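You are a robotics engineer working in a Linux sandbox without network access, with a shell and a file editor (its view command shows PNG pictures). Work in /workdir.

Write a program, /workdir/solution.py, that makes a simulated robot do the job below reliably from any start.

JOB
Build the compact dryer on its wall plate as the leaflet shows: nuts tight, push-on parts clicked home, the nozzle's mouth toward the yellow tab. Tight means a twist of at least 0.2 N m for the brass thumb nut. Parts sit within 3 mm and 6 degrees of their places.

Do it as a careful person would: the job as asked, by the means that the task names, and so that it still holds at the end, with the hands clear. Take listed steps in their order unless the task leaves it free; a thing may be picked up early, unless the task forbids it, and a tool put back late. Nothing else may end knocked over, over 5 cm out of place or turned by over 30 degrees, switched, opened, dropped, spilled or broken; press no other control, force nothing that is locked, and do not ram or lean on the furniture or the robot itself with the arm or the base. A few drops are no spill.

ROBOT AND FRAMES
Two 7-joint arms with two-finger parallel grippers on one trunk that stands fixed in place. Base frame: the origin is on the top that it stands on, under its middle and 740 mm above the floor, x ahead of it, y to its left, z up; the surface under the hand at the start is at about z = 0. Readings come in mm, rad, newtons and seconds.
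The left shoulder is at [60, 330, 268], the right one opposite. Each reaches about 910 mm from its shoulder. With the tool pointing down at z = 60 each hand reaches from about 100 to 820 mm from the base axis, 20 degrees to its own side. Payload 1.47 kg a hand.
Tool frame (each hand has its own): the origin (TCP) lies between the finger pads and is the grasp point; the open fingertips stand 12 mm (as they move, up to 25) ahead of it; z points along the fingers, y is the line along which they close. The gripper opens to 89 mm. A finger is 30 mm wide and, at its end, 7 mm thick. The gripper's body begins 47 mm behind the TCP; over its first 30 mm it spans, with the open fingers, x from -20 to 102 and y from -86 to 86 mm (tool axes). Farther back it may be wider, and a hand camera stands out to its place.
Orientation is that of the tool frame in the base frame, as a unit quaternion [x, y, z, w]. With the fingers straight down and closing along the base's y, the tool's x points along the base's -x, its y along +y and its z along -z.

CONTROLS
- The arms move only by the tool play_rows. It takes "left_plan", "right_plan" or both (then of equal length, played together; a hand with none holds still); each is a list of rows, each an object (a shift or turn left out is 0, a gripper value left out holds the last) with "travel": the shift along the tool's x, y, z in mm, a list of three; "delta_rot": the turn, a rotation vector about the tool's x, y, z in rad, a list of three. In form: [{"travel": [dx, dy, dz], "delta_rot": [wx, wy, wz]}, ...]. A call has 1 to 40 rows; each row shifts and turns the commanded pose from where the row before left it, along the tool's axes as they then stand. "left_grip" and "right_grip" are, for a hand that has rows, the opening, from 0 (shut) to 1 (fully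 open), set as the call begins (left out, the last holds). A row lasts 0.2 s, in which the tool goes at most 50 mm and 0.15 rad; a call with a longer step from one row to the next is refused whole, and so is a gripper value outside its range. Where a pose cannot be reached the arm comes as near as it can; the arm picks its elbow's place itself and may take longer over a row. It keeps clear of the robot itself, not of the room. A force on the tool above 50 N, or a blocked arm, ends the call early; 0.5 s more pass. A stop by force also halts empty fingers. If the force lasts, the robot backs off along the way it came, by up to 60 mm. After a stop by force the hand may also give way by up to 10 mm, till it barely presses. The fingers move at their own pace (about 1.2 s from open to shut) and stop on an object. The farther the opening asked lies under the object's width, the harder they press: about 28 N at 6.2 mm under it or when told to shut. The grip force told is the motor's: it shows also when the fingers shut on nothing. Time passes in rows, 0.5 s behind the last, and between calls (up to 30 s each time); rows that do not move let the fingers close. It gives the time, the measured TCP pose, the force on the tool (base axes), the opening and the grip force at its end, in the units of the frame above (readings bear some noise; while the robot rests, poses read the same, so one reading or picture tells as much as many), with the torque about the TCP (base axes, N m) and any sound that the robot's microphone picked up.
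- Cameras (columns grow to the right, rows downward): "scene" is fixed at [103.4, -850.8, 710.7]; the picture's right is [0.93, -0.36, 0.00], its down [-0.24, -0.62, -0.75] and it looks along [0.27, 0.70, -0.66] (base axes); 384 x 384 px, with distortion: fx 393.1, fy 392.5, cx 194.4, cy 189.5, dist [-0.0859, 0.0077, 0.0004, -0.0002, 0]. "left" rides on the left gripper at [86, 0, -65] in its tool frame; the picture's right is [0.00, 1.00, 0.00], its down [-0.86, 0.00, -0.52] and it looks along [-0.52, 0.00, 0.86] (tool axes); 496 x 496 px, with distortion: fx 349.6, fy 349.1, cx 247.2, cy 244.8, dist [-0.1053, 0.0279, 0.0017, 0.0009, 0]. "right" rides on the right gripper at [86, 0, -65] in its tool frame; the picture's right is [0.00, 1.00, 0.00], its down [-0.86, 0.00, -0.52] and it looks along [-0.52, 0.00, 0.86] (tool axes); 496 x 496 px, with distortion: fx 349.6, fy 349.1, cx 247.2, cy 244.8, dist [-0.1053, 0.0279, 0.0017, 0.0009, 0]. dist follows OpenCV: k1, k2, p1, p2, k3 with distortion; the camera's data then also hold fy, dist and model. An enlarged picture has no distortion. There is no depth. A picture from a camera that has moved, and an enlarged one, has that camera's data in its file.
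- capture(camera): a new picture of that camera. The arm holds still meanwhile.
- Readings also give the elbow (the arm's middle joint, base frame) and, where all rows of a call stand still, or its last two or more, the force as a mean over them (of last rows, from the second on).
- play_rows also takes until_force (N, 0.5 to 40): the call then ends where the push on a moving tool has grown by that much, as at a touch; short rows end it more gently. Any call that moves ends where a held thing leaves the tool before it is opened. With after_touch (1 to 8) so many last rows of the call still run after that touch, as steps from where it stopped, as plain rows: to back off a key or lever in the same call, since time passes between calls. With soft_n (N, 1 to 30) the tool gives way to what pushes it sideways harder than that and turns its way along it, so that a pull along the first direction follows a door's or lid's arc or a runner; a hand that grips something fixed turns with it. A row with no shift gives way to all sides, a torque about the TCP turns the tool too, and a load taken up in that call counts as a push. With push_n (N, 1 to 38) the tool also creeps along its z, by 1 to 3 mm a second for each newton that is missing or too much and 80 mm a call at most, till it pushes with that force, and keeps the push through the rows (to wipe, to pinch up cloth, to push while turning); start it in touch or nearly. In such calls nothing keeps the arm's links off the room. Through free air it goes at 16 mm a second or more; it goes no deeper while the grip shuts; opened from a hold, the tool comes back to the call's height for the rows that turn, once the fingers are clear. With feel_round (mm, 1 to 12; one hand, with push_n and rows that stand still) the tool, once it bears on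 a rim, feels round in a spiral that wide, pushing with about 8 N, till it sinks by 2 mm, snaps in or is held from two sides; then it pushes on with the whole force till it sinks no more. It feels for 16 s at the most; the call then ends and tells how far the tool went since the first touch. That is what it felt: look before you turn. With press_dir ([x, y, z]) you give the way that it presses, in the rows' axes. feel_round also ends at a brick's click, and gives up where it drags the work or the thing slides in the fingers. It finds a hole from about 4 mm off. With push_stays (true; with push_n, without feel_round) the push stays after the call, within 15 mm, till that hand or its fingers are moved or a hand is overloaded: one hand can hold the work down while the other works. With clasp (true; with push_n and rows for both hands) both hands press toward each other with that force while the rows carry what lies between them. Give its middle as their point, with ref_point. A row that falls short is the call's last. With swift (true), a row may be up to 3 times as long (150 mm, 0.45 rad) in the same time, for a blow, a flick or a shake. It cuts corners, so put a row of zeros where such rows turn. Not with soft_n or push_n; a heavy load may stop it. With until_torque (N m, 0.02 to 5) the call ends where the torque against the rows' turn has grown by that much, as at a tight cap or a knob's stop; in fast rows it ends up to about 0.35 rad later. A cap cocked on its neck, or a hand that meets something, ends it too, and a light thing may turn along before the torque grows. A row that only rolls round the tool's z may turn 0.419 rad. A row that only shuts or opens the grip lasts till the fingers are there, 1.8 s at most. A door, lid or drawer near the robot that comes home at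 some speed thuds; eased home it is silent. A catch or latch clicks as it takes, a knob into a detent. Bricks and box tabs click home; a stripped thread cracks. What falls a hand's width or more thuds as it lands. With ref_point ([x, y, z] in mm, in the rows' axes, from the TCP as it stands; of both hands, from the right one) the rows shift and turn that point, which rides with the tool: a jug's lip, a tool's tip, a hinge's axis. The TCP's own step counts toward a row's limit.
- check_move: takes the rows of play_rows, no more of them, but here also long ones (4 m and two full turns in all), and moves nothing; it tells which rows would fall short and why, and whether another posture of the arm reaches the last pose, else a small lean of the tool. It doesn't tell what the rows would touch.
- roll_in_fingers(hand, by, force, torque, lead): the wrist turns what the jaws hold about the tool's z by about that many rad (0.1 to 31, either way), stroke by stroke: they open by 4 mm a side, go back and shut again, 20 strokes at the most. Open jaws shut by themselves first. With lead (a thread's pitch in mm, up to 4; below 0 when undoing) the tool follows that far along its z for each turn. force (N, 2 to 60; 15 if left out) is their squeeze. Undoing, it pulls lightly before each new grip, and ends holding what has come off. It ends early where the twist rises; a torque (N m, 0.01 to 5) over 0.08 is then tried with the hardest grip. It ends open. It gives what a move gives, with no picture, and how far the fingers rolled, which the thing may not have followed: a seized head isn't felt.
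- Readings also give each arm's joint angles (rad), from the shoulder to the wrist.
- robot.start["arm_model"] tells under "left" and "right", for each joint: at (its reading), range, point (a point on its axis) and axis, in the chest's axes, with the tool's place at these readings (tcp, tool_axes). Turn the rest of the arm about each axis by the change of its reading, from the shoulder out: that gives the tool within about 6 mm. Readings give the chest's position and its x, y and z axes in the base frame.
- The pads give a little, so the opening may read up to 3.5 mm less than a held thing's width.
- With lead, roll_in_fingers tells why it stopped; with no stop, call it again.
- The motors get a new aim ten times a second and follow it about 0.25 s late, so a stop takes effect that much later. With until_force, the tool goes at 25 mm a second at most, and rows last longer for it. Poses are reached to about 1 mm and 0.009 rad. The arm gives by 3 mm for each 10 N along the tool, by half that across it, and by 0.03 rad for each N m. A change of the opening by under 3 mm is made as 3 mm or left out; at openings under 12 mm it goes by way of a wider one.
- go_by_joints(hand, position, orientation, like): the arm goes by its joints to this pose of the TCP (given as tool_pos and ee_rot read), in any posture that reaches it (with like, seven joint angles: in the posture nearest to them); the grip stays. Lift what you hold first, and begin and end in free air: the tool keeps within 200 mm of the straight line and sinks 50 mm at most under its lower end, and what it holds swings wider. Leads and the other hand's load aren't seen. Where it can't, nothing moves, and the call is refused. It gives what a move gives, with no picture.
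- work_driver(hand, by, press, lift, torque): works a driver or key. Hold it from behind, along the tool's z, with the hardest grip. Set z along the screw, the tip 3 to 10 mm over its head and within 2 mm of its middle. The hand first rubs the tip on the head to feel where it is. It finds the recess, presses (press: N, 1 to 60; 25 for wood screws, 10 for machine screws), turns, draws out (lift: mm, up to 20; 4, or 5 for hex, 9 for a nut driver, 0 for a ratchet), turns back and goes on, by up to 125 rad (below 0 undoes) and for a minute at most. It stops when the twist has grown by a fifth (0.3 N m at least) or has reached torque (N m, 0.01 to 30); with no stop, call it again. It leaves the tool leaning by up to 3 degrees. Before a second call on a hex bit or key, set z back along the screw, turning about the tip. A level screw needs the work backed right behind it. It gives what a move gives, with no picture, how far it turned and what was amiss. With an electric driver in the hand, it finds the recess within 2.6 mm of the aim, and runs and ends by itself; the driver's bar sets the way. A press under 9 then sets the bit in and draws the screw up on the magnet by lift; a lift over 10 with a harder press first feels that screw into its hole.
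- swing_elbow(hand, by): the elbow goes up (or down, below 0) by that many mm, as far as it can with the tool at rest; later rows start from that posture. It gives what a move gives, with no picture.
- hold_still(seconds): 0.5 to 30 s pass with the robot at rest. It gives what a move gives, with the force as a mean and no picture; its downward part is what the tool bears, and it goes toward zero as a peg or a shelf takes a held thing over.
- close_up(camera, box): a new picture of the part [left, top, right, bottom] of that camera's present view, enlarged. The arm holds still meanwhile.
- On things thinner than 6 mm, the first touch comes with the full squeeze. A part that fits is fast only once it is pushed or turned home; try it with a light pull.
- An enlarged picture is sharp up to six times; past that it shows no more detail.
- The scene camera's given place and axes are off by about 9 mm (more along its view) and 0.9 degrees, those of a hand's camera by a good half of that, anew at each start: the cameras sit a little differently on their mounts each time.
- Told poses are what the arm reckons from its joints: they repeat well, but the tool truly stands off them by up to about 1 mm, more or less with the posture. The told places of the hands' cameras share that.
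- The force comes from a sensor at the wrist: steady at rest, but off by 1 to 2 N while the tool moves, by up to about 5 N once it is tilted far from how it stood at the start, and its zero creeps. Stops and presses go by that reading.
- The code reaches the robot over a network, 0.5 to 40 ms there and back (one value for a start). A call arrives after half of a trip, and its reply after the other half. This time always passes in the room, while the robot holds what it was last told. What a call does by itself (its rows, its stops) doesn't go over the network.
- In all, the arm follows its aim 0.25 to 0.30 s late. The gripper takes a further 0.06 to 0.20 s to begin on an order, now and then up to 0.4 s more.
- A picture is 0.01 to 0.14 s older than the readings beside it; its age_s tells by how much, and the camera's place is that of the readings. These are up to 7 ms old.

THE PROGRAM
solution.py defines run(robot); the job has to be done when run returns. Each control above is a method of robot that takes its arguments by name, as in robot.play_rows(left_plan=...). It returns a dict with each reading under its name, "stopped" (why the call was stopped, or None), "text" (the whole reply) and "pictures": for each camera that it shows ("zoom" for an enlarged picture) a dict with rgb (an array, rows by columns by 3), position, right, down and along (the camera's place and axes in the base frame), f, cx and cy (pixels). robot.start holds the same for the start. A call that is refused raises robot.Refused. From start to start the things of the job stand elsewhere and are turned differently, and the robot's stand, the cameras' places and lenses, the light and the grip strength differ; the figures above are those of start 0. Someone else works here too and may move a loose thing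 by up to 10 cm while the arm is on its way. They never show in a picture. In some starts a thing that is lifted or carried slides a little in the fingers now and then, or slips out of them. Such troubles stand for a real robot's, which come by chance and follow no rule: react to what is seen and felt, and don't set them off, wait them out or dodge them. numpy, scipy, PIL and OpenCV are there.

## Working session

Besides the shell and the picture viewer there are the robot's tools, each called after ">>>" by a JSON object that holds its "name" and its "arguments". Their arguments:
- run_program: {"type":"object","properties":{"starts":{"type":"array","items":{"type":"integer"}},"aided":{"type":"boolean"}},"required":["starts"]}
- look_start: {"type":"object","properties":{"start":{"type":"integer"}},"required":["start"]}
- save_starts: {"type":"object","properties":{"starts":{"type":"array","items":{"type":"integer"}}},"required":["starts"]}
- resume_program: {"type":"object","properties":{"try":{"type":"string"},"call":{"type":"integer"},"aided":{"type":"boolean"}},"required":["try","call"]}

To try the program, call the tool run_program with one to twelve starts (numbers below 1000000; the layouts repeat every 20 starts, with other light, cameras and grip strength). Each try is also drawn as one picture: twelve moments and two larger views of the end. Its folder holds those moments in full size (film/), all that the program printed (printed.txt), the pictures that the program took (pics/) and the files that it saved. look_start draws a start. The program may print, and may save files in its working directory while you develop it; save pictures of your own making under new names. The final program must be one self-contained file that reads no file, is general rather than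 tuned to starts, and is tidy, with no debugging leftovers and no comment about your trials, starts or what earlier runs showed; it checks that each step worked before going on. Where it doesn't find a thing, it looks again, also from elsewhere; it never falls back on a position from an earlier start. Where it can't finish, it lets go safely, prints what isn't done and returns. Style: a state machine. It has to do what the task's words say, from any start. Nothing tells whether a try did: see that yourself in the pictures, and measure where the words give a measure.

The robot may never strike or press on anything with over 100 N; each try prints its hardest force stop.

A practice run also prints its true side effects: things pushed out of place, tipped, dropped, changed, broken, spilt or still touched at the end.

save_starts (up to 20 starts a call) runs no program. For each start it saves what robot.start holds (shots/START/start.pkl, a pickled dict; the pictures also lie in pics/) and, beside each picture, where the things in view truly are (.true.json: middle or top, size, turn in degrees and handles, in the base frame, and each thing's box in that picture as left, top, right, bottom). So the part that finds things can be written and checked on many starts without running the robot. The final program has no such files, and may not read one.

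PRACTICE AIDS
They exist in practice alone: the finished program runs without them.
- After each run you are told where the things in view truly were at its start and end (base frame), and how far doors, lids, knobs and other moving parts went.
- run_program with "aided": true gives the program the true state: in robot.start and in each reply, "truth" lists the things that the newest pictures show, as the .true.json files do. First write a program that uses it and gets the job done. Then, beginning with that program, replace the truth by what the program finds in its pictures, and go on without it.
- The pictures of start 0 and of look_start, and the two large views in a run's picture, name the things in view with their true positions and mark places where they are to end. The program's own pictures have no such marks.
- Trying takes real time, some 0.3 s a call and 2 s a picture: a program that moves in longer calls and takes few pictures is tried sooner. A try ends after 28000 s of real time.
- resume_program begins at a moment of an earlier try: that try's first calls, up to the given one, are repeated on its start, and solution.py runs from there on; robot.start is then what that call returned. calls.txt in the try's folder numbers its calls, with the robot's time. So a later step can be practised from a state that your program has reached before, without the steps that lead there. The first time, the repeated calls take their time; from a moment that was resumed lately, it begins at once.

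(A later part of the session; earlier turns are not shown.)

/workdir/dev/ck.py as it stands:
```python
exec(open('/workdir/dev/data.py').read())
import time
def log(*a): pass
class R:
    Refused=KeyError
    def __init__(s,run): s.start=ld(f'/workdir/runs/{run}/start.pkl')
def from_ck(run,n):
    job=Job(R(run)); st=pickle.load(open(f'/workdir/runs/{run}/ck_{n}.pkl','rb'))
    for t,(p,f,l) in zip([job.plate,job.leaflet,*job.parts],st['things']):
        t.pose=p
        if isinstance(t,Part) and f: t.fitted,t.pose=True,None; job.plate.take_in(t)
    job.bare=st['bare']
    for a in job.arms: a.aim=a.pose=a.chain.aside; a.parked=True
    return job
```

```bash
cd /workdir; ls; wc -l src/*.py; cat dev/mk.sh dev/final.sh; cat /tmp/t1.py
```

```text
__pycache__
dev
pics
runs
shots
solution.py
src
start0
   229 src/a_geometry.py
   241 src/b_things.py
   153 src/c_vision.py
   282 src/d_search.py
   332 src/e_arm.py
   211 src/f_parts.py
   168 src/g_plan.py
   643 src/h_job.py
  2259 total
#!/bin/bash
# mk.sh [checkpoint.pkl] [extra.py]: development build -> solution.py
cd /workdir; { cat src/[a-y]*.py dev/dbg.py; echo "RESUME = '/workdir/$1'"; [ -n "$2" ] && cat $2; } > solution.py; python3 -m py_compile solution.py
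#!/bin/bash
# final build -> solution.py
cd /workdir; cat src/[a-y]*.py | grep -v '#DEV$' > solution.py; python3 -m py_compile solution.py && python3 -m pyflakes solution.py 2>/dev/null; awk 'length>120{print FILENAME": "FNR": "length}' solution.py | wc -l
exec(open('/workdir/dev/ck.py').read())
np.set_printoptions(precision=2,suppress=True,linewidth=160)
job=from_ck('027_start99',170); p=job.parts[1]
print(p.pose)
pl=Planner(job.arms,p,job.plate.pose@p.seat,job.room(p),job.free_spots(p))
for righting in (True,False):
  for arm in job.arms:
    for grips,up,merit in pl.grips(p.pose,righting):
        r=pl.pick(arm,p.pose,grips)
        if r: print(righting,arm.side,round(r[0],1),r[2:],arm.chain.describe(p.pose@r[1]),(p.pose@r[1])[:3,2])
for t in pl.transfers(): print(t.arm.side,t.arm.chain.describe(p.pose@t.grip))
```

```bash
cd /workdir; cat src/g_plan.py
```

```text
# ---------------------------------------------------------------------------
# Choosing the next move for a part
# ---------------------------------------------------------------------------

HOVER = 65.0
NEAR = 130.0
LEANS = (0, -10, -20, 20, -35, 35, 55, 65)
THINKING_TIME = 15.0


class Transfer:
    """One arm takes a part with one grip, and puts it down at the goal: its seat, or a free spot of the table."""

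    def __init__(self, arm, part, grip, width, opening, goal, final):
        self.arm, self.part, self.grip, self.width = arm, part, grip, width
        self.opening, self.goal, self.final = opening, goal, final
        self.origin, self.tries = part.pose, 0

    def carrying(self, start, held, room, levels=ALL_LEVELS):
        """The route on which the tool, from the start on, carries the part to just above the goal. Else None.

        A leaning tool first draws back the way that it came, where the part has room for that.
        """
        arm, load = self.arm, place(held, self.part.skin)
        above = shift(z=SLIDE + 5 + self.part.entry * self.final) @ self.goal @ invert(held)
        drawn = [shift(z=5) @ start @ shift(z=-back) for back in np.linspace(0, HOVER, 5)]
        if start[2, 2] > -0.98 and all(room.clear(place(pose, arm.hull(self.width, load)), 2) for pose in drawn):
            onward = arm.route(drawn[-1], above, room, self.width, load, levels)
            return onward and drawn + onward
        return arm.route(start, above, room, self.width, load, levels)

    def planned_route(self, pose, room, levels=ALL_LEVELS):
        """That route for the part picked up at this pose just as planned."""
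        return self.carrying(pose @ self.grip, invert(self.grip), room, levels)


class Planner:
    """Lists the transfers that bring a part nearer to its seat, best first."""

    def __init__(self, arms, part, seat, room, free_spots):
        self.arms, self.part, self.seat, self.room, self.free_spots = arms, part, seat, room, free_spots
        self.rated, self.deadline = {}, 0.0

    def rate(self, arm, tool, opening):
        """How good a tool pose is for closing or opening the fingers at, or None if it won't do."""
        key = arm.side, round(opening), (tool.round(2) + 0.0).tobytes()
        if key not in self.rated:
            self.rated[key] = None
            _, reach, _, roll = arm.chain.describe(tool)[:4]
            wrist = place(tool, [(0, 0, -220), (0, 0, -220 - HOVER)])[:, :2]
            from_other_arm = np.linalg.norm(wrist - arm.chain.base * (1, -1), axis=1).min()
            if abs(roll) < 160 and reach < 800 and from_other_arm > 182:
                way = [tool @ shift(z=-back) for back in (0, 15, 35, HOVER)]
                clearance = self.room.clearance(np.vstack([place(pose, arm.hull(opening)) for pose in way]))
                if clearance and arm.reaches(way[::3], self.room):
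                    strains = roll / 90, max(abs(reach - 420) - 130, 0) / 50, max(240 - from_other_arm, 0) / 20
                    self.rated[key] = min(clearance, 12) - np.square(strains).sum()
        return self.rated[key]

    def pick(self, arm, pose, grips):
        """The first of the grips that the arm can take with the part at this pose: (rating, grip, width, opening)."""
        for place_in_line, (grip, width) in enumerate(grips):
            for spare in (26, 12, 7):
                opening = min(width + spare, FULL_OPENING)
                rating = self.rate(arm, pose @ grip, opening)
                if rating is not None:
                    return rating + spare / 10 - place_in_line - 4 * self.blind(pose, grip), grip, width, opening
        return None

    def blind(self, pose, grip):
        """From how many of two places on the way to this grip something would hide the part from the camera."""
        eyes = [(pose @ grip @ shift(z=-back) @ CAMERA)[:3, 3] for back in (0, HOVER)]
        return sum(not self.room.clear(np.linspace(place(pose, self.part.centre), eye, 50)[3:], 4) for eye in eyes)

    def to_seat(self, pose):
        part, found = self.part, []
        seats = [self.seat @ turn(Z, yaw) for yaw in range(0, 360, part.period)]
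        for arm in self.arms:
            picks = [self.pick(arm, pose, [one]) for one in part.top_grips(part.holds)]
            for rating, grip, width, opening in filter(None, picks):
                ratings = [self.rate(arm, seat @ grip, width + 8) for seat in seats]
                ends = [(end, seat) for end, seat in zip(ratings, seats) if end is not None]
                if ends:
                    end, seat = max(ends, key=lambda entry: entry[0])
                    found.append((rating + end, Transfer(arm, part, grip, width, opening, seat, True)))
        return [transfer for _, transfer in sorted(found, key=lambda entry: -entry[0])]

    def grips(self, pose, righting):
        """Ways to hold the part at this pose and put it down nearer to upright (if righting) or as it is.

        Each is a list of grips, the deepest first; the direction in the part that then points up; and its merit.
        Where the wrist can't lean far enough, the part is set on its edge, and tips the rest of the way by itself.
        """
        part, up = self.part, pose[2, :3]
        if part.period == 360 and up[2] > 0.8:
            top_grips = part.top_grips(part.holds + part.spare_holds)
            for (grip, width), lean in itertools.product(top_grips, (0, -15, 15, -30, 30)):
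                if not righting and (abs(lean) < 20 or width > 50):
                    yield [(shift(z=abs(lean) / 4) @ grip @ turn(Y, lean), width)], Z, -abs(lean) / 5
            return
        plain = part.period < 360 and part.at_rest(pose)
        asides = (0, -9, 9) if part.period < 360 else (0, -9, 9, -17, 17)
        shorts = (0, 3.5) if plain and righting else (0, 3.5, 7, 10, 13, 16, 19)
        for (across, squares), lean in itertools.product(part.pinches(up), LEANS):
            if abs(across @ up) > (0.05 if plain else 0.75):
                continue
            along = spin(across * np.radians(lean)) @ unit((up @ across) * across - up)
            edges = [spin(across * np.radians(-most)) @ -along for most in (-35, 65)]
            for new_up in squares + edges if righting else [up] if part.at_rest(pose) else squares:
                if not -36 < np.degrees(np.arctan2(np.cross(along, new_up) @ across, -along @ new_up)) < 66:
                    continue
                end = part.settled(unit(new_up + 0.1 * up))
                if end[2] > up[2] + 0.25 if righting else new_up @ up > 0.6:
                    merit = 4 * (along @ up) ** 2 + 3 * end[2] - 5 * (end @ new_up < 0.999) - 60 * (1 - end @ new_up)
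                    for aside in asides:
                        grips = (part.grip(across, along, [up, new_up], aside, short) for short in shorts)
                        yield filter(None, grips), new_up, merit - abs(aside) / (1.5 if plain and righting else 3)

    def to_table(self, pose, righting, spots):
        """Transfers to one of the spots that tip the part nearer to upright (if righting) or leave it as it is."""
        part = self.part
        picks = [(self.pick(arm, pose, grips), arm, up, merit)
                 for arm in self.arms for grips, up, merit in self.grips(pose, righting)]
        picks = sorted((entry for entry in picks if entry[0]), key=lambda entry: -entry[0][0] - entry[3])
        for (_, grip, width, opening), arm, up, _ in picks:
            rest = part.resting(tipping(up, Z))
            goals = []
            for spot in spots:
                roll = arm.chain.describe(shift(*spot) @ rest @ grip)[3]
                goals += [shift(*spot) @ turn(Z, yaw - roll) @ rest for yaw in (0, 40, -40, 90, -90)]
            for goal in goals:
                if time.process_time() > self.deadline:
                    return
                roomy = self.room.clear(place(goal, part.skin) + 2 * Z, 20)
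                if roomy and (self.rate(arm, goal @ grip, width + 16) or 0) > 4:
                    yield Transfer(arm, part, grip, width, opening, goal, False)

    def leads_on(self, goal, levels):
        """Whether the part can be taken further from this pose."""
        goal, spots = self.part.nearest_rest(goal), [goal[:3, 3] * (1, 1, 0), *self.free_spots[:3]]
        onward = self.to_seat(goal) if goal[2, 2] > 0.5 else self.to_table(goal, True, spots)
        return any(transfer.planned_route(goal, self.room, levels) for transfer in itertools.islice(onward, 5))

    def transfers(self):
        pose, here = self.part.pose, self.part.middle() * (1, 1, 0)
        if pose[2, 2] > 0.98:
            yield from self.to_seat(pose)
        elsewhere = sorted((spot for spot in self.free_spots if np.linalg.norm(spot - here) > 30),
                           key=lambda spot: np.linalg.norm(spot - here))
        for levels, righting in itertools.product((LOW_LEVELS, ALL_LEVELS), (True, False)):
            taken, unsure, may_stay = set(), {}, righting or not self.part.at_rest(pose)
            self.deadline = time.process_time() + THINKING_TIME
            for transfer in self.to_table(pose, righting, [here] * may_stay + elsewhere):
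                key = transfer.arm.side, transfer.grip.tobytes()
                if key not in taken and transfer.planned_route(pose, self.room, levels):
                    if self.leads_on(transfer.goal, levels):
                        taken.add(key)
                        yield transfer
                    elif righting:
                        unsure.setdefault(key, transfer)
            yield from (transfer for key, transfer in unsure.items() if key not in taken)

    def clearings(self, place_to_free):
        """Transfers that only take the part away from a place."""
        spots = [spot for spot in self.free_spots if np.linalg.norm(spot - place_to_free) > NEAR + 30]
        self.deadline = time.process_time() + THINKING_TIME
        return self.to_table(self.part.pose, False, spots)
```

```bash
cd /workdir; cat src/e_arm.py src/f_parts.py
```

```text
# ---------------------------------------------------------------------------
# The arms, and the room that they move in
# ---------------------------------------------------------------------------

DOWN = frame(axes=np.diag([-1.0, 1.0, -1.0]))
CAMERA = frame((86.4, 0, -64.3), np.array([[0, 1, 0], [-0.856, 0, -0.517], [-0.517, 0, 0.856]]).T)
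CAMERA_LEAN = 31.1
FULL_OPENING = 89.0
OPEN_TABLE = 340.0  # the x, midway between the trunk and the leaflet, toward which routes swerve
LOW_LEVELS = (62, 35, 95, 130)
ALL_LEVELS = (*LOW_LEVELS, 170, 220, 280, 350)
SLIDE = 18.0  # how far a load may slide down in the fingers unnoticed
BALL = np.vstack([[(0, 0, -1)], circle(0.71, -0.71, count=8), circle(1, 0, count=10)])


class Setback(Exception):
    """A step did not go as planned."""


@functools.lru_cache(maxsize=None)
def gripper(width):
    """The gripper's shape, and the skin of the whole hand, at an opening of so many whole mm."""
    shape = gripper_shape(width)
    return shape, np.vstack([skin(shape, 7.0), skin(wrist_shape(), 7.0)])


class Room:
    """How high things stand over each spot of the table, for keeping clear of them."""

    CORNER, SIZE = np.array([-150, -950]), (1000, 1900)

    def __init__(self, things):
        self.blocks = sorted((place(pose, solid.corners) for shape, pose in things for solid in shape.solids),
                             key=lambda corners: corners[:, 2].max())
        self.maps = {}

    def heights(self, margin):
        if margin not in self.maps:
            heights = np.full(self.SIZE, 1.0, np.float32)
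            for corners in self.blocks:
                outline = cv2.convexHull((corners[:, :2] - self.CORNER)[:, ::-1].round().astype(np.int32))
                top = float(corners[:, 2].max() + min(margin, 0.6 * margin + 1))
                cv2.fillConvexPoly(heights, outline, top)
                cv2.polylines(heights, [outline], True, top, max(1, 2 * margin))
            self.maps[margin] = heights
        return self.maps[margin]

    def clear(self, points, margin):
        cells = (points[:, :2] - self.CORNER).round().astype(int).clip(0, np.array(self.SIZE) - 1)
        return bool(np.all(points[:, 2] >= self.heights(margin)[cells[:, 0], cells[:, 1]]))

    def clearance(self, points):
        """The widest of a few margins that all the points keep, or 0."""
        widest = 0
        for margin in (2, 4, 7, 12, 20):
            if not self.clear(points, margin):
                break
            widest = margin
        return widest


class Chain:
    """An arm's joints: where they put the tool, and which angles reach a pose."""

    # How far (rad) each joint stays from its limits; nearer to them, the robot would swing its elbow down.
    SPARE = np.array([0.2, 0.2, 0.2, 0.06, 0.4, 0.3, 0.4])

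    def __init__(self, model, chest):
        self.zero, self.limits = np.array(model["at"]), np.array(model["range"])
        self.points, self.axes = np.array(model["point"]) + chest, unit(np.array(model["axis"]))
        tool_axes = Rotation.from_matrix(np.array(model["tool_axes"]).T).as_matrix()
        self.tool = frame(np.array(model["tcp"]) + chest, tool_axes)
        self.base = self.points[0, :2]
        self.sense = np.sign(self.axes[0, 2])
        self.aside = self.compose([50 * np.sign(self.base[1]), 430, 430, 0, 0, 0])

    def forward(self, joints):
        """The tool's pose, and each joint's place and axis."""
        motion, points, axes = np.eye(4), [], []
        for point, axis, angle in zip(self.points, self.axes, joints - self.zero):
            points.append(place(motion, point))
            axes.append(motion[:3, :3] @ axis)
            rotation = spin(axis * angle)
            motion = motion @ frame(point - rotation @ point, rotation)
        return motion @ self.tool, np.array(points), np.array(axes)

    def inverse(self, pose, joints, rounds=12):
        """Joint angles near the given ones, the elbow drawn upward, that reach the pose; None if there are none."""
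        joints = np.array(joints, float)
        for _ in range(rounds):
            tool, points, axes = self.forward(joints)
            error = np.r_[(pose - tool)[:3, 3] / 300, cv2.Rodrigues(pose[:3, :3] @ tool[:3, :3].T)[0][:, 0]]
            if np.abs(error).max() < 0.003:
                inside = np.all((joints > self.limits[:, 0] + self.SPARE) & (joints < self.limits[:, 1] - self.SPARE))
                return joints if inside else None
            slopes = np.vstack([np.cross(axes, tool[:3, 3] - points).T / 300, axes.T])
            slopes[:, 2] = 0
            step = slopes.T @ np.linalg.solve(slopes @ slopes.T + 1e-4 * np.eye(6), error)
            step[2] = -0.5 * joints[2]
            joints += step * min(1, 0.5 / np.abs(step).max())
        return None

    def posture(self, pose):
        """The usual elbow-up joint angles for a pose, or None."""
        bearing, _, _, roll = self.describe(pose)[:4]
        guess = np.radians([self.sense * bearing, 0, 0, 110, 0, 60, -self.sense * roll])
        return self.inverse(pose, guess, 30)

    def describe(self, pose):
        """A pose as bearing, reach and height from the arm's base, the wrist's roll, and the tool's lean."""
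        out = pose[:2, 3] - self.base
        bearing = heading(out)
        axes = (turn(Z, -bearing) @ pose)[:3, :3]
        lean = unit(np.cross(-Z, axes[:, 2])) * np.arccos(np.clip(-axes[2, 2], -1, 1))
        return np.array([bearing, np.linalg.norm(out), pose[2, 3], heading(spin(-lean) @ axes[:, 0]), *lean[:2]])

    def compose(self, terms):
        bearing, reach, height, roll = terms[:4]
        axes = spin([*terms[4:], 0]) @ (turn(Z, roll + 180) @ DOWN)[:3, :3]
        return shift(*self.base) @ turn(Z, bearing) @ frame((reach, 0, height), axes)

    def links(self, joints):
        """Points on the underside of the forearm and the wrist."""
        points = self.forward(joints)[1]
        centres = np.linspace(points[3], points[4], 7)
        return (centres[:, None] + 62 * BALL).reshape(-1, 3)


def rows_through(start, poses):
    rows = []
    for pose in poses:
        step = invert(start) @ pose
        rows.append({"travel": step[:3, 3].tolist(), "delta_rot": rotvec_of(step).tolist()})
        start = pose
    return rows


def straight(start, goal, stride=30.0):
    distance, angle = gap(start, goal)
    count = int(max(distance / stride, angle / 7)) + 1
    return [between(start, goal, (index + 1) / count) for index in range(count)]


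class Arm:
    """One arm with its gripper and camera."""

    def __init__(self, robot, side):
        self.robot, self.side = robot, side
        self.chain = Chain(robot.start["arm_model"][side], np.array(robot.start["chest position"]))
        self.mount, self.wood, self.parked = np.eye(4), None, False
        self.lens = View(robot.start["pictures"][side])
        self.heard_snap, self.fell_short = False, False
        self.read(robot.start)

    def read(self, reply):
        side = self.side
        self.pose = frame(reply[f"{side}_tool_pos"], Rotation.from_quat(reply[f"{side}_ee_rot"]).as_matrix())
        self.joints = np.array(reply[f"{side}_joint angles"])
        self.force = np.array(reply[f"{side}_wrist_force"])
        self.width, self.elbow = reply[f"{side}_gripper_width"], np.array(reply[f"{side}_elbow"])
        self.stopped, self.text = reply["stopped"] or "", reply["text"]
        self.heard_snap |= "snap" in str(reply.get("heard"))
        self.aim = self.pose

    def call(self, control, **arguments):
        try:
            self.read(getattr(self.robot, control)(**arguments))
        except self.robot.Refused as refusal:
            raise Setback(f"{control} was refused: {refusal}") from refusal

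    def play(self, rows, width=None, **options):
        if width is not None:
            options[f"{self.side}_grip"] = float(np.clip(width / FULL_OPENING, 0, 1))
        for first in range(0, len(rows), 40):
            self.call("play_rows", **{f"{self.side}_plan": rows[first:first + 40]}, **options)
            if self.stopped:
                break

    def follow(self, poses, **options):
        """Go through the poses in free air; anything that stops the arm is a setback.

        Rows count from the commanded pose, which isn't told: aim is a running estimate of it.
        """
        goal = poses[-1]
        for _ in range(2):
            self.play(rows_through(self.aim, poses), **options)
            miss = gap(self.pose, goal)[0]
            if self.stopped or miss > 20:
                break
            if miss < 2:
                log("  miss", (self.pose - goal)[:3, 3], np.degrees(rotvec_of(self.pose @ invert(goal))))  #DEV
                self.aim = between(goal, self.pose, 0.25)
                return
            poses = straight(self.pose, goal)
        if self.stopped or miss > 5:
            self.fell_short = not self.stopped
            raise Setback(f"the {self.side} arm did not get there: {self.stopped or 'it fell short'}")

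    def move(self, goal, stride=30.0, **options):
        self.follow(straight(self.aim, goal, stride), **options)

    def feel(self, way, force, stride=4.0):
        """Shift by way (base axes) until something pushes back with that force; tells whether it did."""
        start, way = self.aim, np.asarray(way, float)
        self.play(rows_through(start, straight(start, shift(*way) @ start, stride)), until_force=force)
        share = (self.pose - start)[:3, 3] @ way / (way @ way) if self.stopped else 1
        self.aim = shift(*share * way) @ start
        return bool(self.stopped)

    def wiggle(self, radius, push):
        """Go once round a small level circle while pushing along the tool, and end where the work lets it rest."""
        middle = self.aim
        ring = [shift(*point) @ middle for point in circle(radius, 0, count=6 + int(5 * radius))]
        self.play(rows_through(middle, [middle, *ring, ring[0], middle, middle]), push_n=push)
        self.aim = shift(z=(self.pose - middle)[2, 3]) @ middle

    def grip(self, width):
        aim = self.aim
        self.play([{}, {}], width)
        self.aim = aim

    def can_follow(self, legs):
        """The robot's own word on whether it gets through these lists of poses and keeps clear of itself."""
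        shares = (1 - np.cos(np.linspace(0, np.pi, 19))) / 2
        poses = [leg[index] for leg in legs for index in np.unique(np.round(shares * (len(leg) - 1)).astype(int))]
        try:
            return "short" not in self.robot.check_move(**{f"{self.side}_plan": rows_through(self.pose, poses)})["text"]
        except self.robot.Refused:
            return False

    def arc(self, start, goal):
        """Poses from start to goal round the arm's base, the wrist rolling the way that its joint allows."""
        first, last = self.chain.describe(start), self.chain.describe(goal)
        distance = abs(np.radians(last[0] - first[0])) * max(first[1], last[1]) + np.linalg.norm((last - first)[1:3])
        angle = abs(last[0] - first[0] + last[3] - first[3]) + np.degrees(np.linalg.norm((last - first)[4:]))
        count = int(max(distance / 35, angle / 7)) + 1
        while True:
            poses = [self.chain.compose(terms) for terms in np.linspace(first, last, count + 1)]
            if all(gap(a, b)[1] < 8 for a, b in zip(poses, poses[1:])):
                return poses[1:]
            count += 1 + count // 5

    def hull(self, width=None, load=()):
        """Points all over the gripper at this opening, and over its load, in the tool's frame."""
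        return np.vstack([gripper(int(round(self.width if width is None else width)))[1], np.reshape(load, (-1, 3))])

    def route(self, start, goal, room, width=None, load=(), levels=ALL_LEVELS):
        """A low way to the goal on which the hand and its load keep clear of the room: up, across, down. Else None."""
        hull, sag = self.hull(width, load), SLIDE - 8 if len(load) else 0
        ends = [min(12, room.clearance(place(pose, hull))) for pose in (start, goal)]
        if not ends[1]:
            return None
        for level, detour in itertools.product(levels, (0, 60, 130)):
            above = [shift(z=max(0, level - place(pose, hull)[:, 2].min())) @ pose for pose in (start, goal)]
            inward = [shift(x=np.clip(OPEN_TABLE - pose[0, 3], -detour, detour)) @ pose for pose in above]
            legs = [(straight(start, above[0]), ends[0], 0), (straight(above[0], inward[0]), max(2, ends[0]), 0),
                    (self.arc(*inward), 12 if gap(*inward)[0] > 40 else min(12, max(2, min(ends))), sag),
                    (straight(inward[1], above[1]) + straight(above[1], goal), ends[1], 0)]
            if all(not margin or room.clear(place(between(a, b, share), hull) - lower * Z, margin)
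                   for poses, margin, lower in legs for a, b in zip(poses[:1] + poses, poses) for share in (0.5, 1)):
                poses = [pose for leg, _, _ in legs for pose in leg]
                if self.reaches(poses, room):
                    return [b for a, b in zip([start] + poses, poses) if max(gap(a, b)) > 0.05] or [goal]
        return None

    def reaches(self, poses, room):
        joints = self.chain.posture(poses[0])
        for pose in poses:
            joints = None if joints is None else self.chain.inverse(pose, joints)
            if joints is None or not room.clear(self.chain.links(joints), 12):
                return False
        return True

    def raise_elbow(self):
        """Swing the elbow back up if it has drifted to the side."""
        joints = self.chain.posture(self.pose)
        if joints is not None:
            sag = self.chain.forward(joints)[1][3, 2] - self.elbow[2]
            if sag > 60:
                self.call("swing_elbow", hand=self.side, by=float(sag))

    def travel(self, poses, then=()):
        """Follow a route if the arm can, and if it can go on through the legs then; tells whether it went."""
        if poses is None or not self.can_follow([poses, *then]):
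            return False
        self.parked = False
        for leg in np.array_split(poses, len(poses) // 15 + 1):
            self.follow(list(leg))
            self.raise_elbow()
        return True

    def rise(self, height):
        """Go straight up toward that height, as far as the arm gets."""
        if self.pose[2, 3] < height:
            self.play(rows_through(self.pose, straight(self.pose, shift(z=height - self.pose[2, 3]) @ self.pose)))

    def unwind(self):
        """Rise into free air, and go aside by the joints, into the usual posture."""
        self.rise(300)
        if self.pose[2, 3] < 220:
            raise Setback(f"the {self.side} hand can't rise")
        aside = self.chain.aside
        self.call("go_by_joints", hand=self.side, position=aside[:3, 3].tolist(),
                  orientation=Rotation.from_matrix(aside[:3, :3]).as_quat().tolist(),
                  like=self.chain.posture(aside).tolist())
        self.parked, self.fell_short = True, False

    def cramped(self):
        """Whether the wrist has turned over, or the arm has just failed to get somewhere."""
        return abs(self.joints[4]) > 2 or self.fell_short

    def look(self, points=None, blockers=()):
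        """A picture, enlarged to hold the given points if there are any."""
        if points is None:
            picture = self.robot.capture(camera=self.side)["pictures"][self.side]
        else:
            self.lens.pose = self.pose @ CAMERA @ self.mount
            pixels = self.lens.project(points)
            pixels = self.lens.centre + 0.97 * (pixels - self.lens.centre)
            side = float(np.clip(np.ptp(pixels, axis=0).max(), 84, self.lens.size.min() - 1))
            corner = ((pixels.min(0) + pixels.max(0) - side) / 2).clip(0, self.lens.size - 1 - side)
            box = [int(value) for value in (*corner, *(corner + side))]
            picture = self.robot.close_up(camera=self.side, box=box)["pictures"]["zoom"]
        return View(picture, self.mount, [(gripper(int(round(self.width)))[0], self.pose), *blockers], self.wood)


def viewpoint(target, distance, slant, facing):
    """The tool's pose from which its camera looks at the target, slant off the vertical, toward that heading."""
    axes = turn(Z, facing) @ turn(Y, CAMERA_LEAN - slant) @ DOWN
    return shift(*(np.asarray(target) - (axes @ CAMERA @ shift(z=distance))[:3, 3])) @ axes


# ---------------------------------------------------------------------------
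# The parts in the leaflet's order, and the ways of holding them
# ---------------------------------------------------------------------------

ROUND = 15
FINGER_HALF_WIDTH = 15.0
# Degrees of belief that a part is where a picture seems to show it.
DOUBTFUL, PLAUSIBLE, CERTAIN = 0.5, 0.68, 0.83
# How far a fit may shift along, and turn about, each axis (mm and rad).
IN_HAND = np.array([3, 0.3, 0.15, 0.002, 0.01, 0.03])
SLIPPED = np.array([4, 0.5, 4, 0.01, 0.2, 0.1])
NEARBY = np.array([2, 2, 1, 0.001, 0.001, 0.02])
ASKEW = np.array([2, 2, 1.5, 0.04, 0.04, 0.04])
SEATED = np.array([0.7, 0.7, 2, 0.01, 0.01, 0.03])
# Headings along which the fingers may close, the part's width there, and the height and x of the fingertips' middle.
Hold = collections.namedtuple("Hold", "ways width height x", defaults=[0])


class Thing:
    """Something on the table, with its pose as last seen (None while that is unknown)."""

    def __init__(self, name, shape):
        self.name, self.shape = name, shape
        self.pose, self.last_seen = None, None
        corners = shape.corners()
        self.centre, self.size = (corners.min(0) + corners.max(0)) / 2, np.ptp(corners, axis=0).max()

    def middle(self):
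        return place(self.pose, self.centre)


class Assembly(Thing):
    """The wall plate with all that is fitted on it."""

    def take_in(self, part):
        if part.hides_plate:
            board, self.shape = self.shape.solids[:2], Shape()
            self.shape.solids = board
        self.shape.include(part.shape, part.seat)


class Part(Thing):
    """A part of the dryer.

    looks:  its colours (the first one tells it apart), the width of the widest disc that fits in its outline, and
            the share of its edges that a picture usually shows
    period: the turn about its own axis after which it looks the same
    holds:  how the fingers may hold it for putting it in its place; spare_holds only serve to move it about
    seat:   what it goes on, its place on that, and how far above that place it first meets anything
    click:  for a push-on part, the height of the face that takes the push
    thread: for a nut, how far it has to run down its stud
    """

    def __init__(self, name, shape, looks, period, holds, seat, click=None, thread=0.0, tumbles=True, spare_holds=()):
        super().__init__(name, shape)
        (self.colours, self.girth, self.clarity), self.period = looks, period
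        self.holds, self.spare_holds = [Hold(*hold) for hold in holds], [Hold(*hold) for hold in spare_holds]
        base, spot, self.entry = seat
        self.seat = shift(*spot) if base is None else base.seat @ shift(*spot)
        self.skin, self.fine_skin = skin(shape, 6.0), skin(shape, 2.5)
        hull = ConvexHull(shape.corners())
        self.levers, self.facets = self.fine_skin.mean(0) - hull.points[hull.vertices], -hull.equations[:, :3]
        self.falls = {}
        tilts = [(np.eye(4), period)]
        if tumbles:
            tilts += [(turn(X, 90), 360), (turn(Y, 90), 360)][:1 if period == ROUND else 2] + [(turn(X, 180), period)]
        self.rests = [(self.resting(tilt), 5 if turns == ROUND else turns) for tilt, turns in tilts]
        self.click, self.thread = click, thread
        self.hides_plate = self.girth > 150
        self.fitted, self.fast, self.surety = False, False, 1.0

    def resting(self, tilt):
        corners = place(tilt, self.shape.corners())
        return shift(*-(corners.min(0) + corners.max(0))[:2] / 2, -corners[:, 2].min()) @ tilt

    def settled(self, up):
        """The direction in the part that points up once it has come to rest, if this one does as it is let go."""
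        round_about = spin(Z * np.radians(heading(up) - ROUND / 2 if self.period == ROUND else 0))
        up = up @ round_about
        key = tuple(up.round(2))
        if key not in self.falls:
            for _ in range(120):
                lever = self.levers[(self.levers @ up).argmax()]
                up = unit(up - 0.03 * unit(lever - (lever @ up) * up))
            self.falls[key] = self.facets[(self.facets @ up).argmax()]
        return round_about @ self.falls[key]

    def nearest_rest(self, pose):
        """The pose in which it comes to rest on the table from this one."""
        rest = self.resting(tipping(pose[:3, :3] @ self.settled(pose[2, :3]), Z) @ frame(axes=pose[:3, :3]))
        return shift(*place(pose - rest, self.centre) * (1, 1, 0)) @ rest

    def at_rest(self, pose):
        distance, angle = gap(pose, self.nearest_rest(pose))
        return distance < 3 and angle < 4

    def nearest_alike(self, pose, other):
        """Of the poses in which the part looks as it does in the first, the one nearest to the other."""
        if self.period == ROUND:
            return pose @ turn(Z, heading((invert(pose) @ other)[:3, 0]))
        return min((pose @ turn(Z, yaw) for yaw in range(0, 360, self.period)), key=lambda alike: gap(alike, other)[1])

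    def squared_up(self, seen, planned, width):
        """Its pose in the tool's frame once the pads have shut on it, from that pose as seen before and as planned."""
        on_round = self.period == 360 and not any(len(hold.ways) == 1 and hold.width == width for hold in self.holds)
        slack = [Y, planned[:3, 2]] if on_round else [Y]
        turned = sum(axis * (axis @ rotvec_of(seen @ invert(planned))) for axis in slack)
        pinch = place(invert(planned), 15 * Z)
        held = frame(axes=spin(turned)) @ planned
        return shift(*place(seen, pinch) * (1, 0, 1) - place(held, pinch)) @ held

    def belief(self, view, pose, agreed):
        """How well the picture bears out that the part is at this pose, its edges agreeing that well; 1 is usual."""
        tinted = colour_agreement(view, coloured(colour_map(view), self.colours), self.shape, pose)
        log("shows", self.name, agreed / self.clarity + 0.3 * (tinted - 0.7), agreed, tinted, place(pose, self.centre), pose[2, 2])  #DEV
        return agreed / self.clarity + 0.3 * (tinted - 0.7)

    def in_fingers(self, view, tool, held):
        """Its pose in the fingers of a tool, from a picture and that pose as last known, and its edges' agreement."""
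        shape, start, axes = self.shape, tool @ held, tool[:3, :3]
        firm, agreed = fit(shape, [view], start, IN_HAND, (3, 2, 1.2, 0.8, 0.6), axes)
        pads, rolls = tool @ shift(z=12), range(-10, 11, 2) if self.period == 360 else [0]
        slides = [pads @ shift(z=z) @ turn(Y, tilt) @ turn(Z, roll) @ invert(pads) @ start
                  for z in range(-4, 17, 2) for tilt in range(-21, 22, 3) for roll in rolls]
        guesses = [start] + [slide for _, slide in best_first(scan(shape, view, slides, 0.8, 7))[:16]]
        loose, better = max((fit(shape, [view], guess, SLIPPED, (3, 2, 1.2, 0.8, 0.6), axes) for guess in guesses),
                            key=lambda entry: evidence(shape, [view], entry[0]))
        for tag, p, a in (("firm", firm, agreed), ("loose", loose, better)):  #DEV
            log("hold", tag, a, (invert(tool) @ p)[:3, 3] - held[:3, 3], np.degrees(rotvec_of(invert(tool) @ p @ invert(held))))  #DEV
        distance, angle = gap(firm, loose)
        if better > agreed + 0.08 and (distance > 2 or angle > 2):
            log("SLIPPED")  #DEV
            return invert(tool) @ loose, better
        return invert(tool) @ firm, agreed

    @staticmethod
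    def top_grips(holds):
        """The tool's poses in the part's frame for these holds, each with the width between the pads."""
        return [(shift(x, 0, height + fingertip(width)) @ turn(Z, way + side) @ DOWN, width)
                for ways, width, height, x in holds for way in ways for side in (0, 180)]

    def pinches(self, up):
        """Lines along which the fingers can close on the part while up (in its axes) points up.

        Each comes with the directions in the part that may point up once it is put down.
        """
        level = X if self.period == 180 or abs(up[2]) > 0.999 else unit(np.cross(Z, up))
        for way in range(0, 360, 90 if self.period == 180 else 15):
            across = spin(Z * np.radians(way)) @ level
            yield across, [Z, np.cross(Z, across), np.cross(across, Z), -Z]
        if self.period < 360:
            for across in (Z, -Z):
                yield across, [X, Y, -X, -Y] if self.period == 180 else [np.cross(level, Z)]

    def grip(self, across, along, ups, aside, short):
        """A grip across the part and its width there, or None unless the pads would bear on it right opposite.

        It is as deep as the table allows with each of ups (in the part's axes) pointing up, or so much short of that.
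        """
        axes = np.array([np.cross(across, along), across, along]).T
        tip = self.centre * Z + 10 * along + aside * axes[:, 0]
        for up in ups:
            lowest = tip @ up - FINGER_HALF_WIDTH * abs(axes[:, 0] @ up) - (self.skin @ up).min()
            tip = tip + max(0.0, 3.0 - lowest) * unit(up - (up @ across) * across)
        tip = tip - short * along
        local = (self.fine_skin - tip) @ axes
        in_line = local[np.abs(local[:, 0]) < FINGER_HALF_WIDTH]
        padded = in_line[in_line[:, 2] < -2]
        if len(padded) < 20 or local[:, 2].min() < -62:
            return None
        low, high = padded[:, 1].min(), padded[:, 1].max()
        if not np.ptp(in_line[:, 1]) - 0.5 < high - low < FULL_OPENING - 10:
            return None
        touched = [padded[np.abs(padded[:, 1] - side) < 0.6, ::2] for side in (low, high)]
        if np.linalg.norm(touched[0][:, None] - touched[1], axis=2).min() > 3:
            return None
        return frame(tip, axes) @ shift(0, (low + high) / 2, -fingertip(high - low)), high - low


def dryer_parts():
    """The parts in the order in which they are fitted."""
    along_x, along_y, every_way = (90,), (0,), range(0, 180, 15)
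    fuse = Part("fuse carrier", fuse_shape(), (["red"], 26, 0.9), 180,
                [(along_x, 26, 15), (along_y, 14, 15)], (None, (-50, 62, PLATE_TOP), 12), click=32)
    terminal = Part("terminal block", terminal_shape(), (["green"], 28, 0.85), 180,
                    [(along_x, 16, 13), (along_y, 32, 13)], (None, (-60, -60, PLATE_TOP), 10), click=28)
    timer = Part("timer", timer_shape(), (["blue"], 36, 0.82), 180,
                 [(along_x, 36, 22), (along_y, 28, 22)], (None, (48, -68, PLATE_TOP), 12), click=42)
    motor = Part("motor", motor_shape(), (["pale", "dark", "brown"], 46, 0.78), ROUND,
                 [(every_way, 46, 19.5)], (None, (36, 22, PLATE_TOP), 16))
    capacitor = Part("capacitor", capacitor_shape(), (["pale", "dark"], 27, 0.82), ROUND,
                     [(every_way, 27, 30)], (None, (-12, -66, PLATE_TOP), 18))
    fan = Part("fan", fan_shape(), (["orange", "red", "brown"], 56, 0.72), ROUND,
               [(every_way, 56, 4)], (motor, (0, 0, 38), 15), click=15.6)
    housing = Part("fan housing", housing_shape(), (["dark", "pale"], 68, 0.7), 360,
                   [(every_way, 41, 48), ((45, 55, 65), 69, 22)], (None, (36, 22, POST_TOP - 42.4), 40), tumbles=False)
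    nuts = [Part("thumb nut", nut_shape(), (["yellow"], 25, 0.85), ROUND,
                 [(every_way, 24.8, 8)], (None, (*stud, POST_TOP + 3.5), 12), thread=6.2) for stud in STUDS]
    heater = Part("heater", heater_shape(), (["brown", "pale", "dark"], 40, 0.75), ROUND,
                  [(every_way, 40, 55)], (None, (-48, 0, PLATE_TOP), 14), click=78)
    air_filter = Part("air filter", filter_shape(), (["yellow"], 53, 0.72), ROUND,
                      [(every_way, 53, 4)], (housing, (0, 0, 46), 15), click=18)
    cover = Part("cover", cover_shape(), (["pale"], 175, 0.68), 360, [((80, 90, 100), 46, 99, COLLAR[0])],
                 (None, (0, 0, PLATE_TOP), 88), click=COVER_TOP, tumbles=False)
    button = Part("button cap", button_shape(), (["teal"], 28, 0.82), ROUND,
                  [(every_way, 28, 10)], (cover, (*BEZEL, 98), 8), click=18.4)
    nozzle = Part("nozzle", nozzle_shape(), (["pale", "dark"], 46, 0.62), 360,
                  [(along_x, 64.3, 12, -5.1)], (cover, (*COLLAR, COVER_TOP), 16), click=42, tumbles=False,
                  spare_holds=[(range(-30, 31, 10), 54, 12)])
    return [fuse, terminal, timer, motor, capacitor, fan, housing, *nuts, heater, air_filter, cover, button, nozzle]
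```

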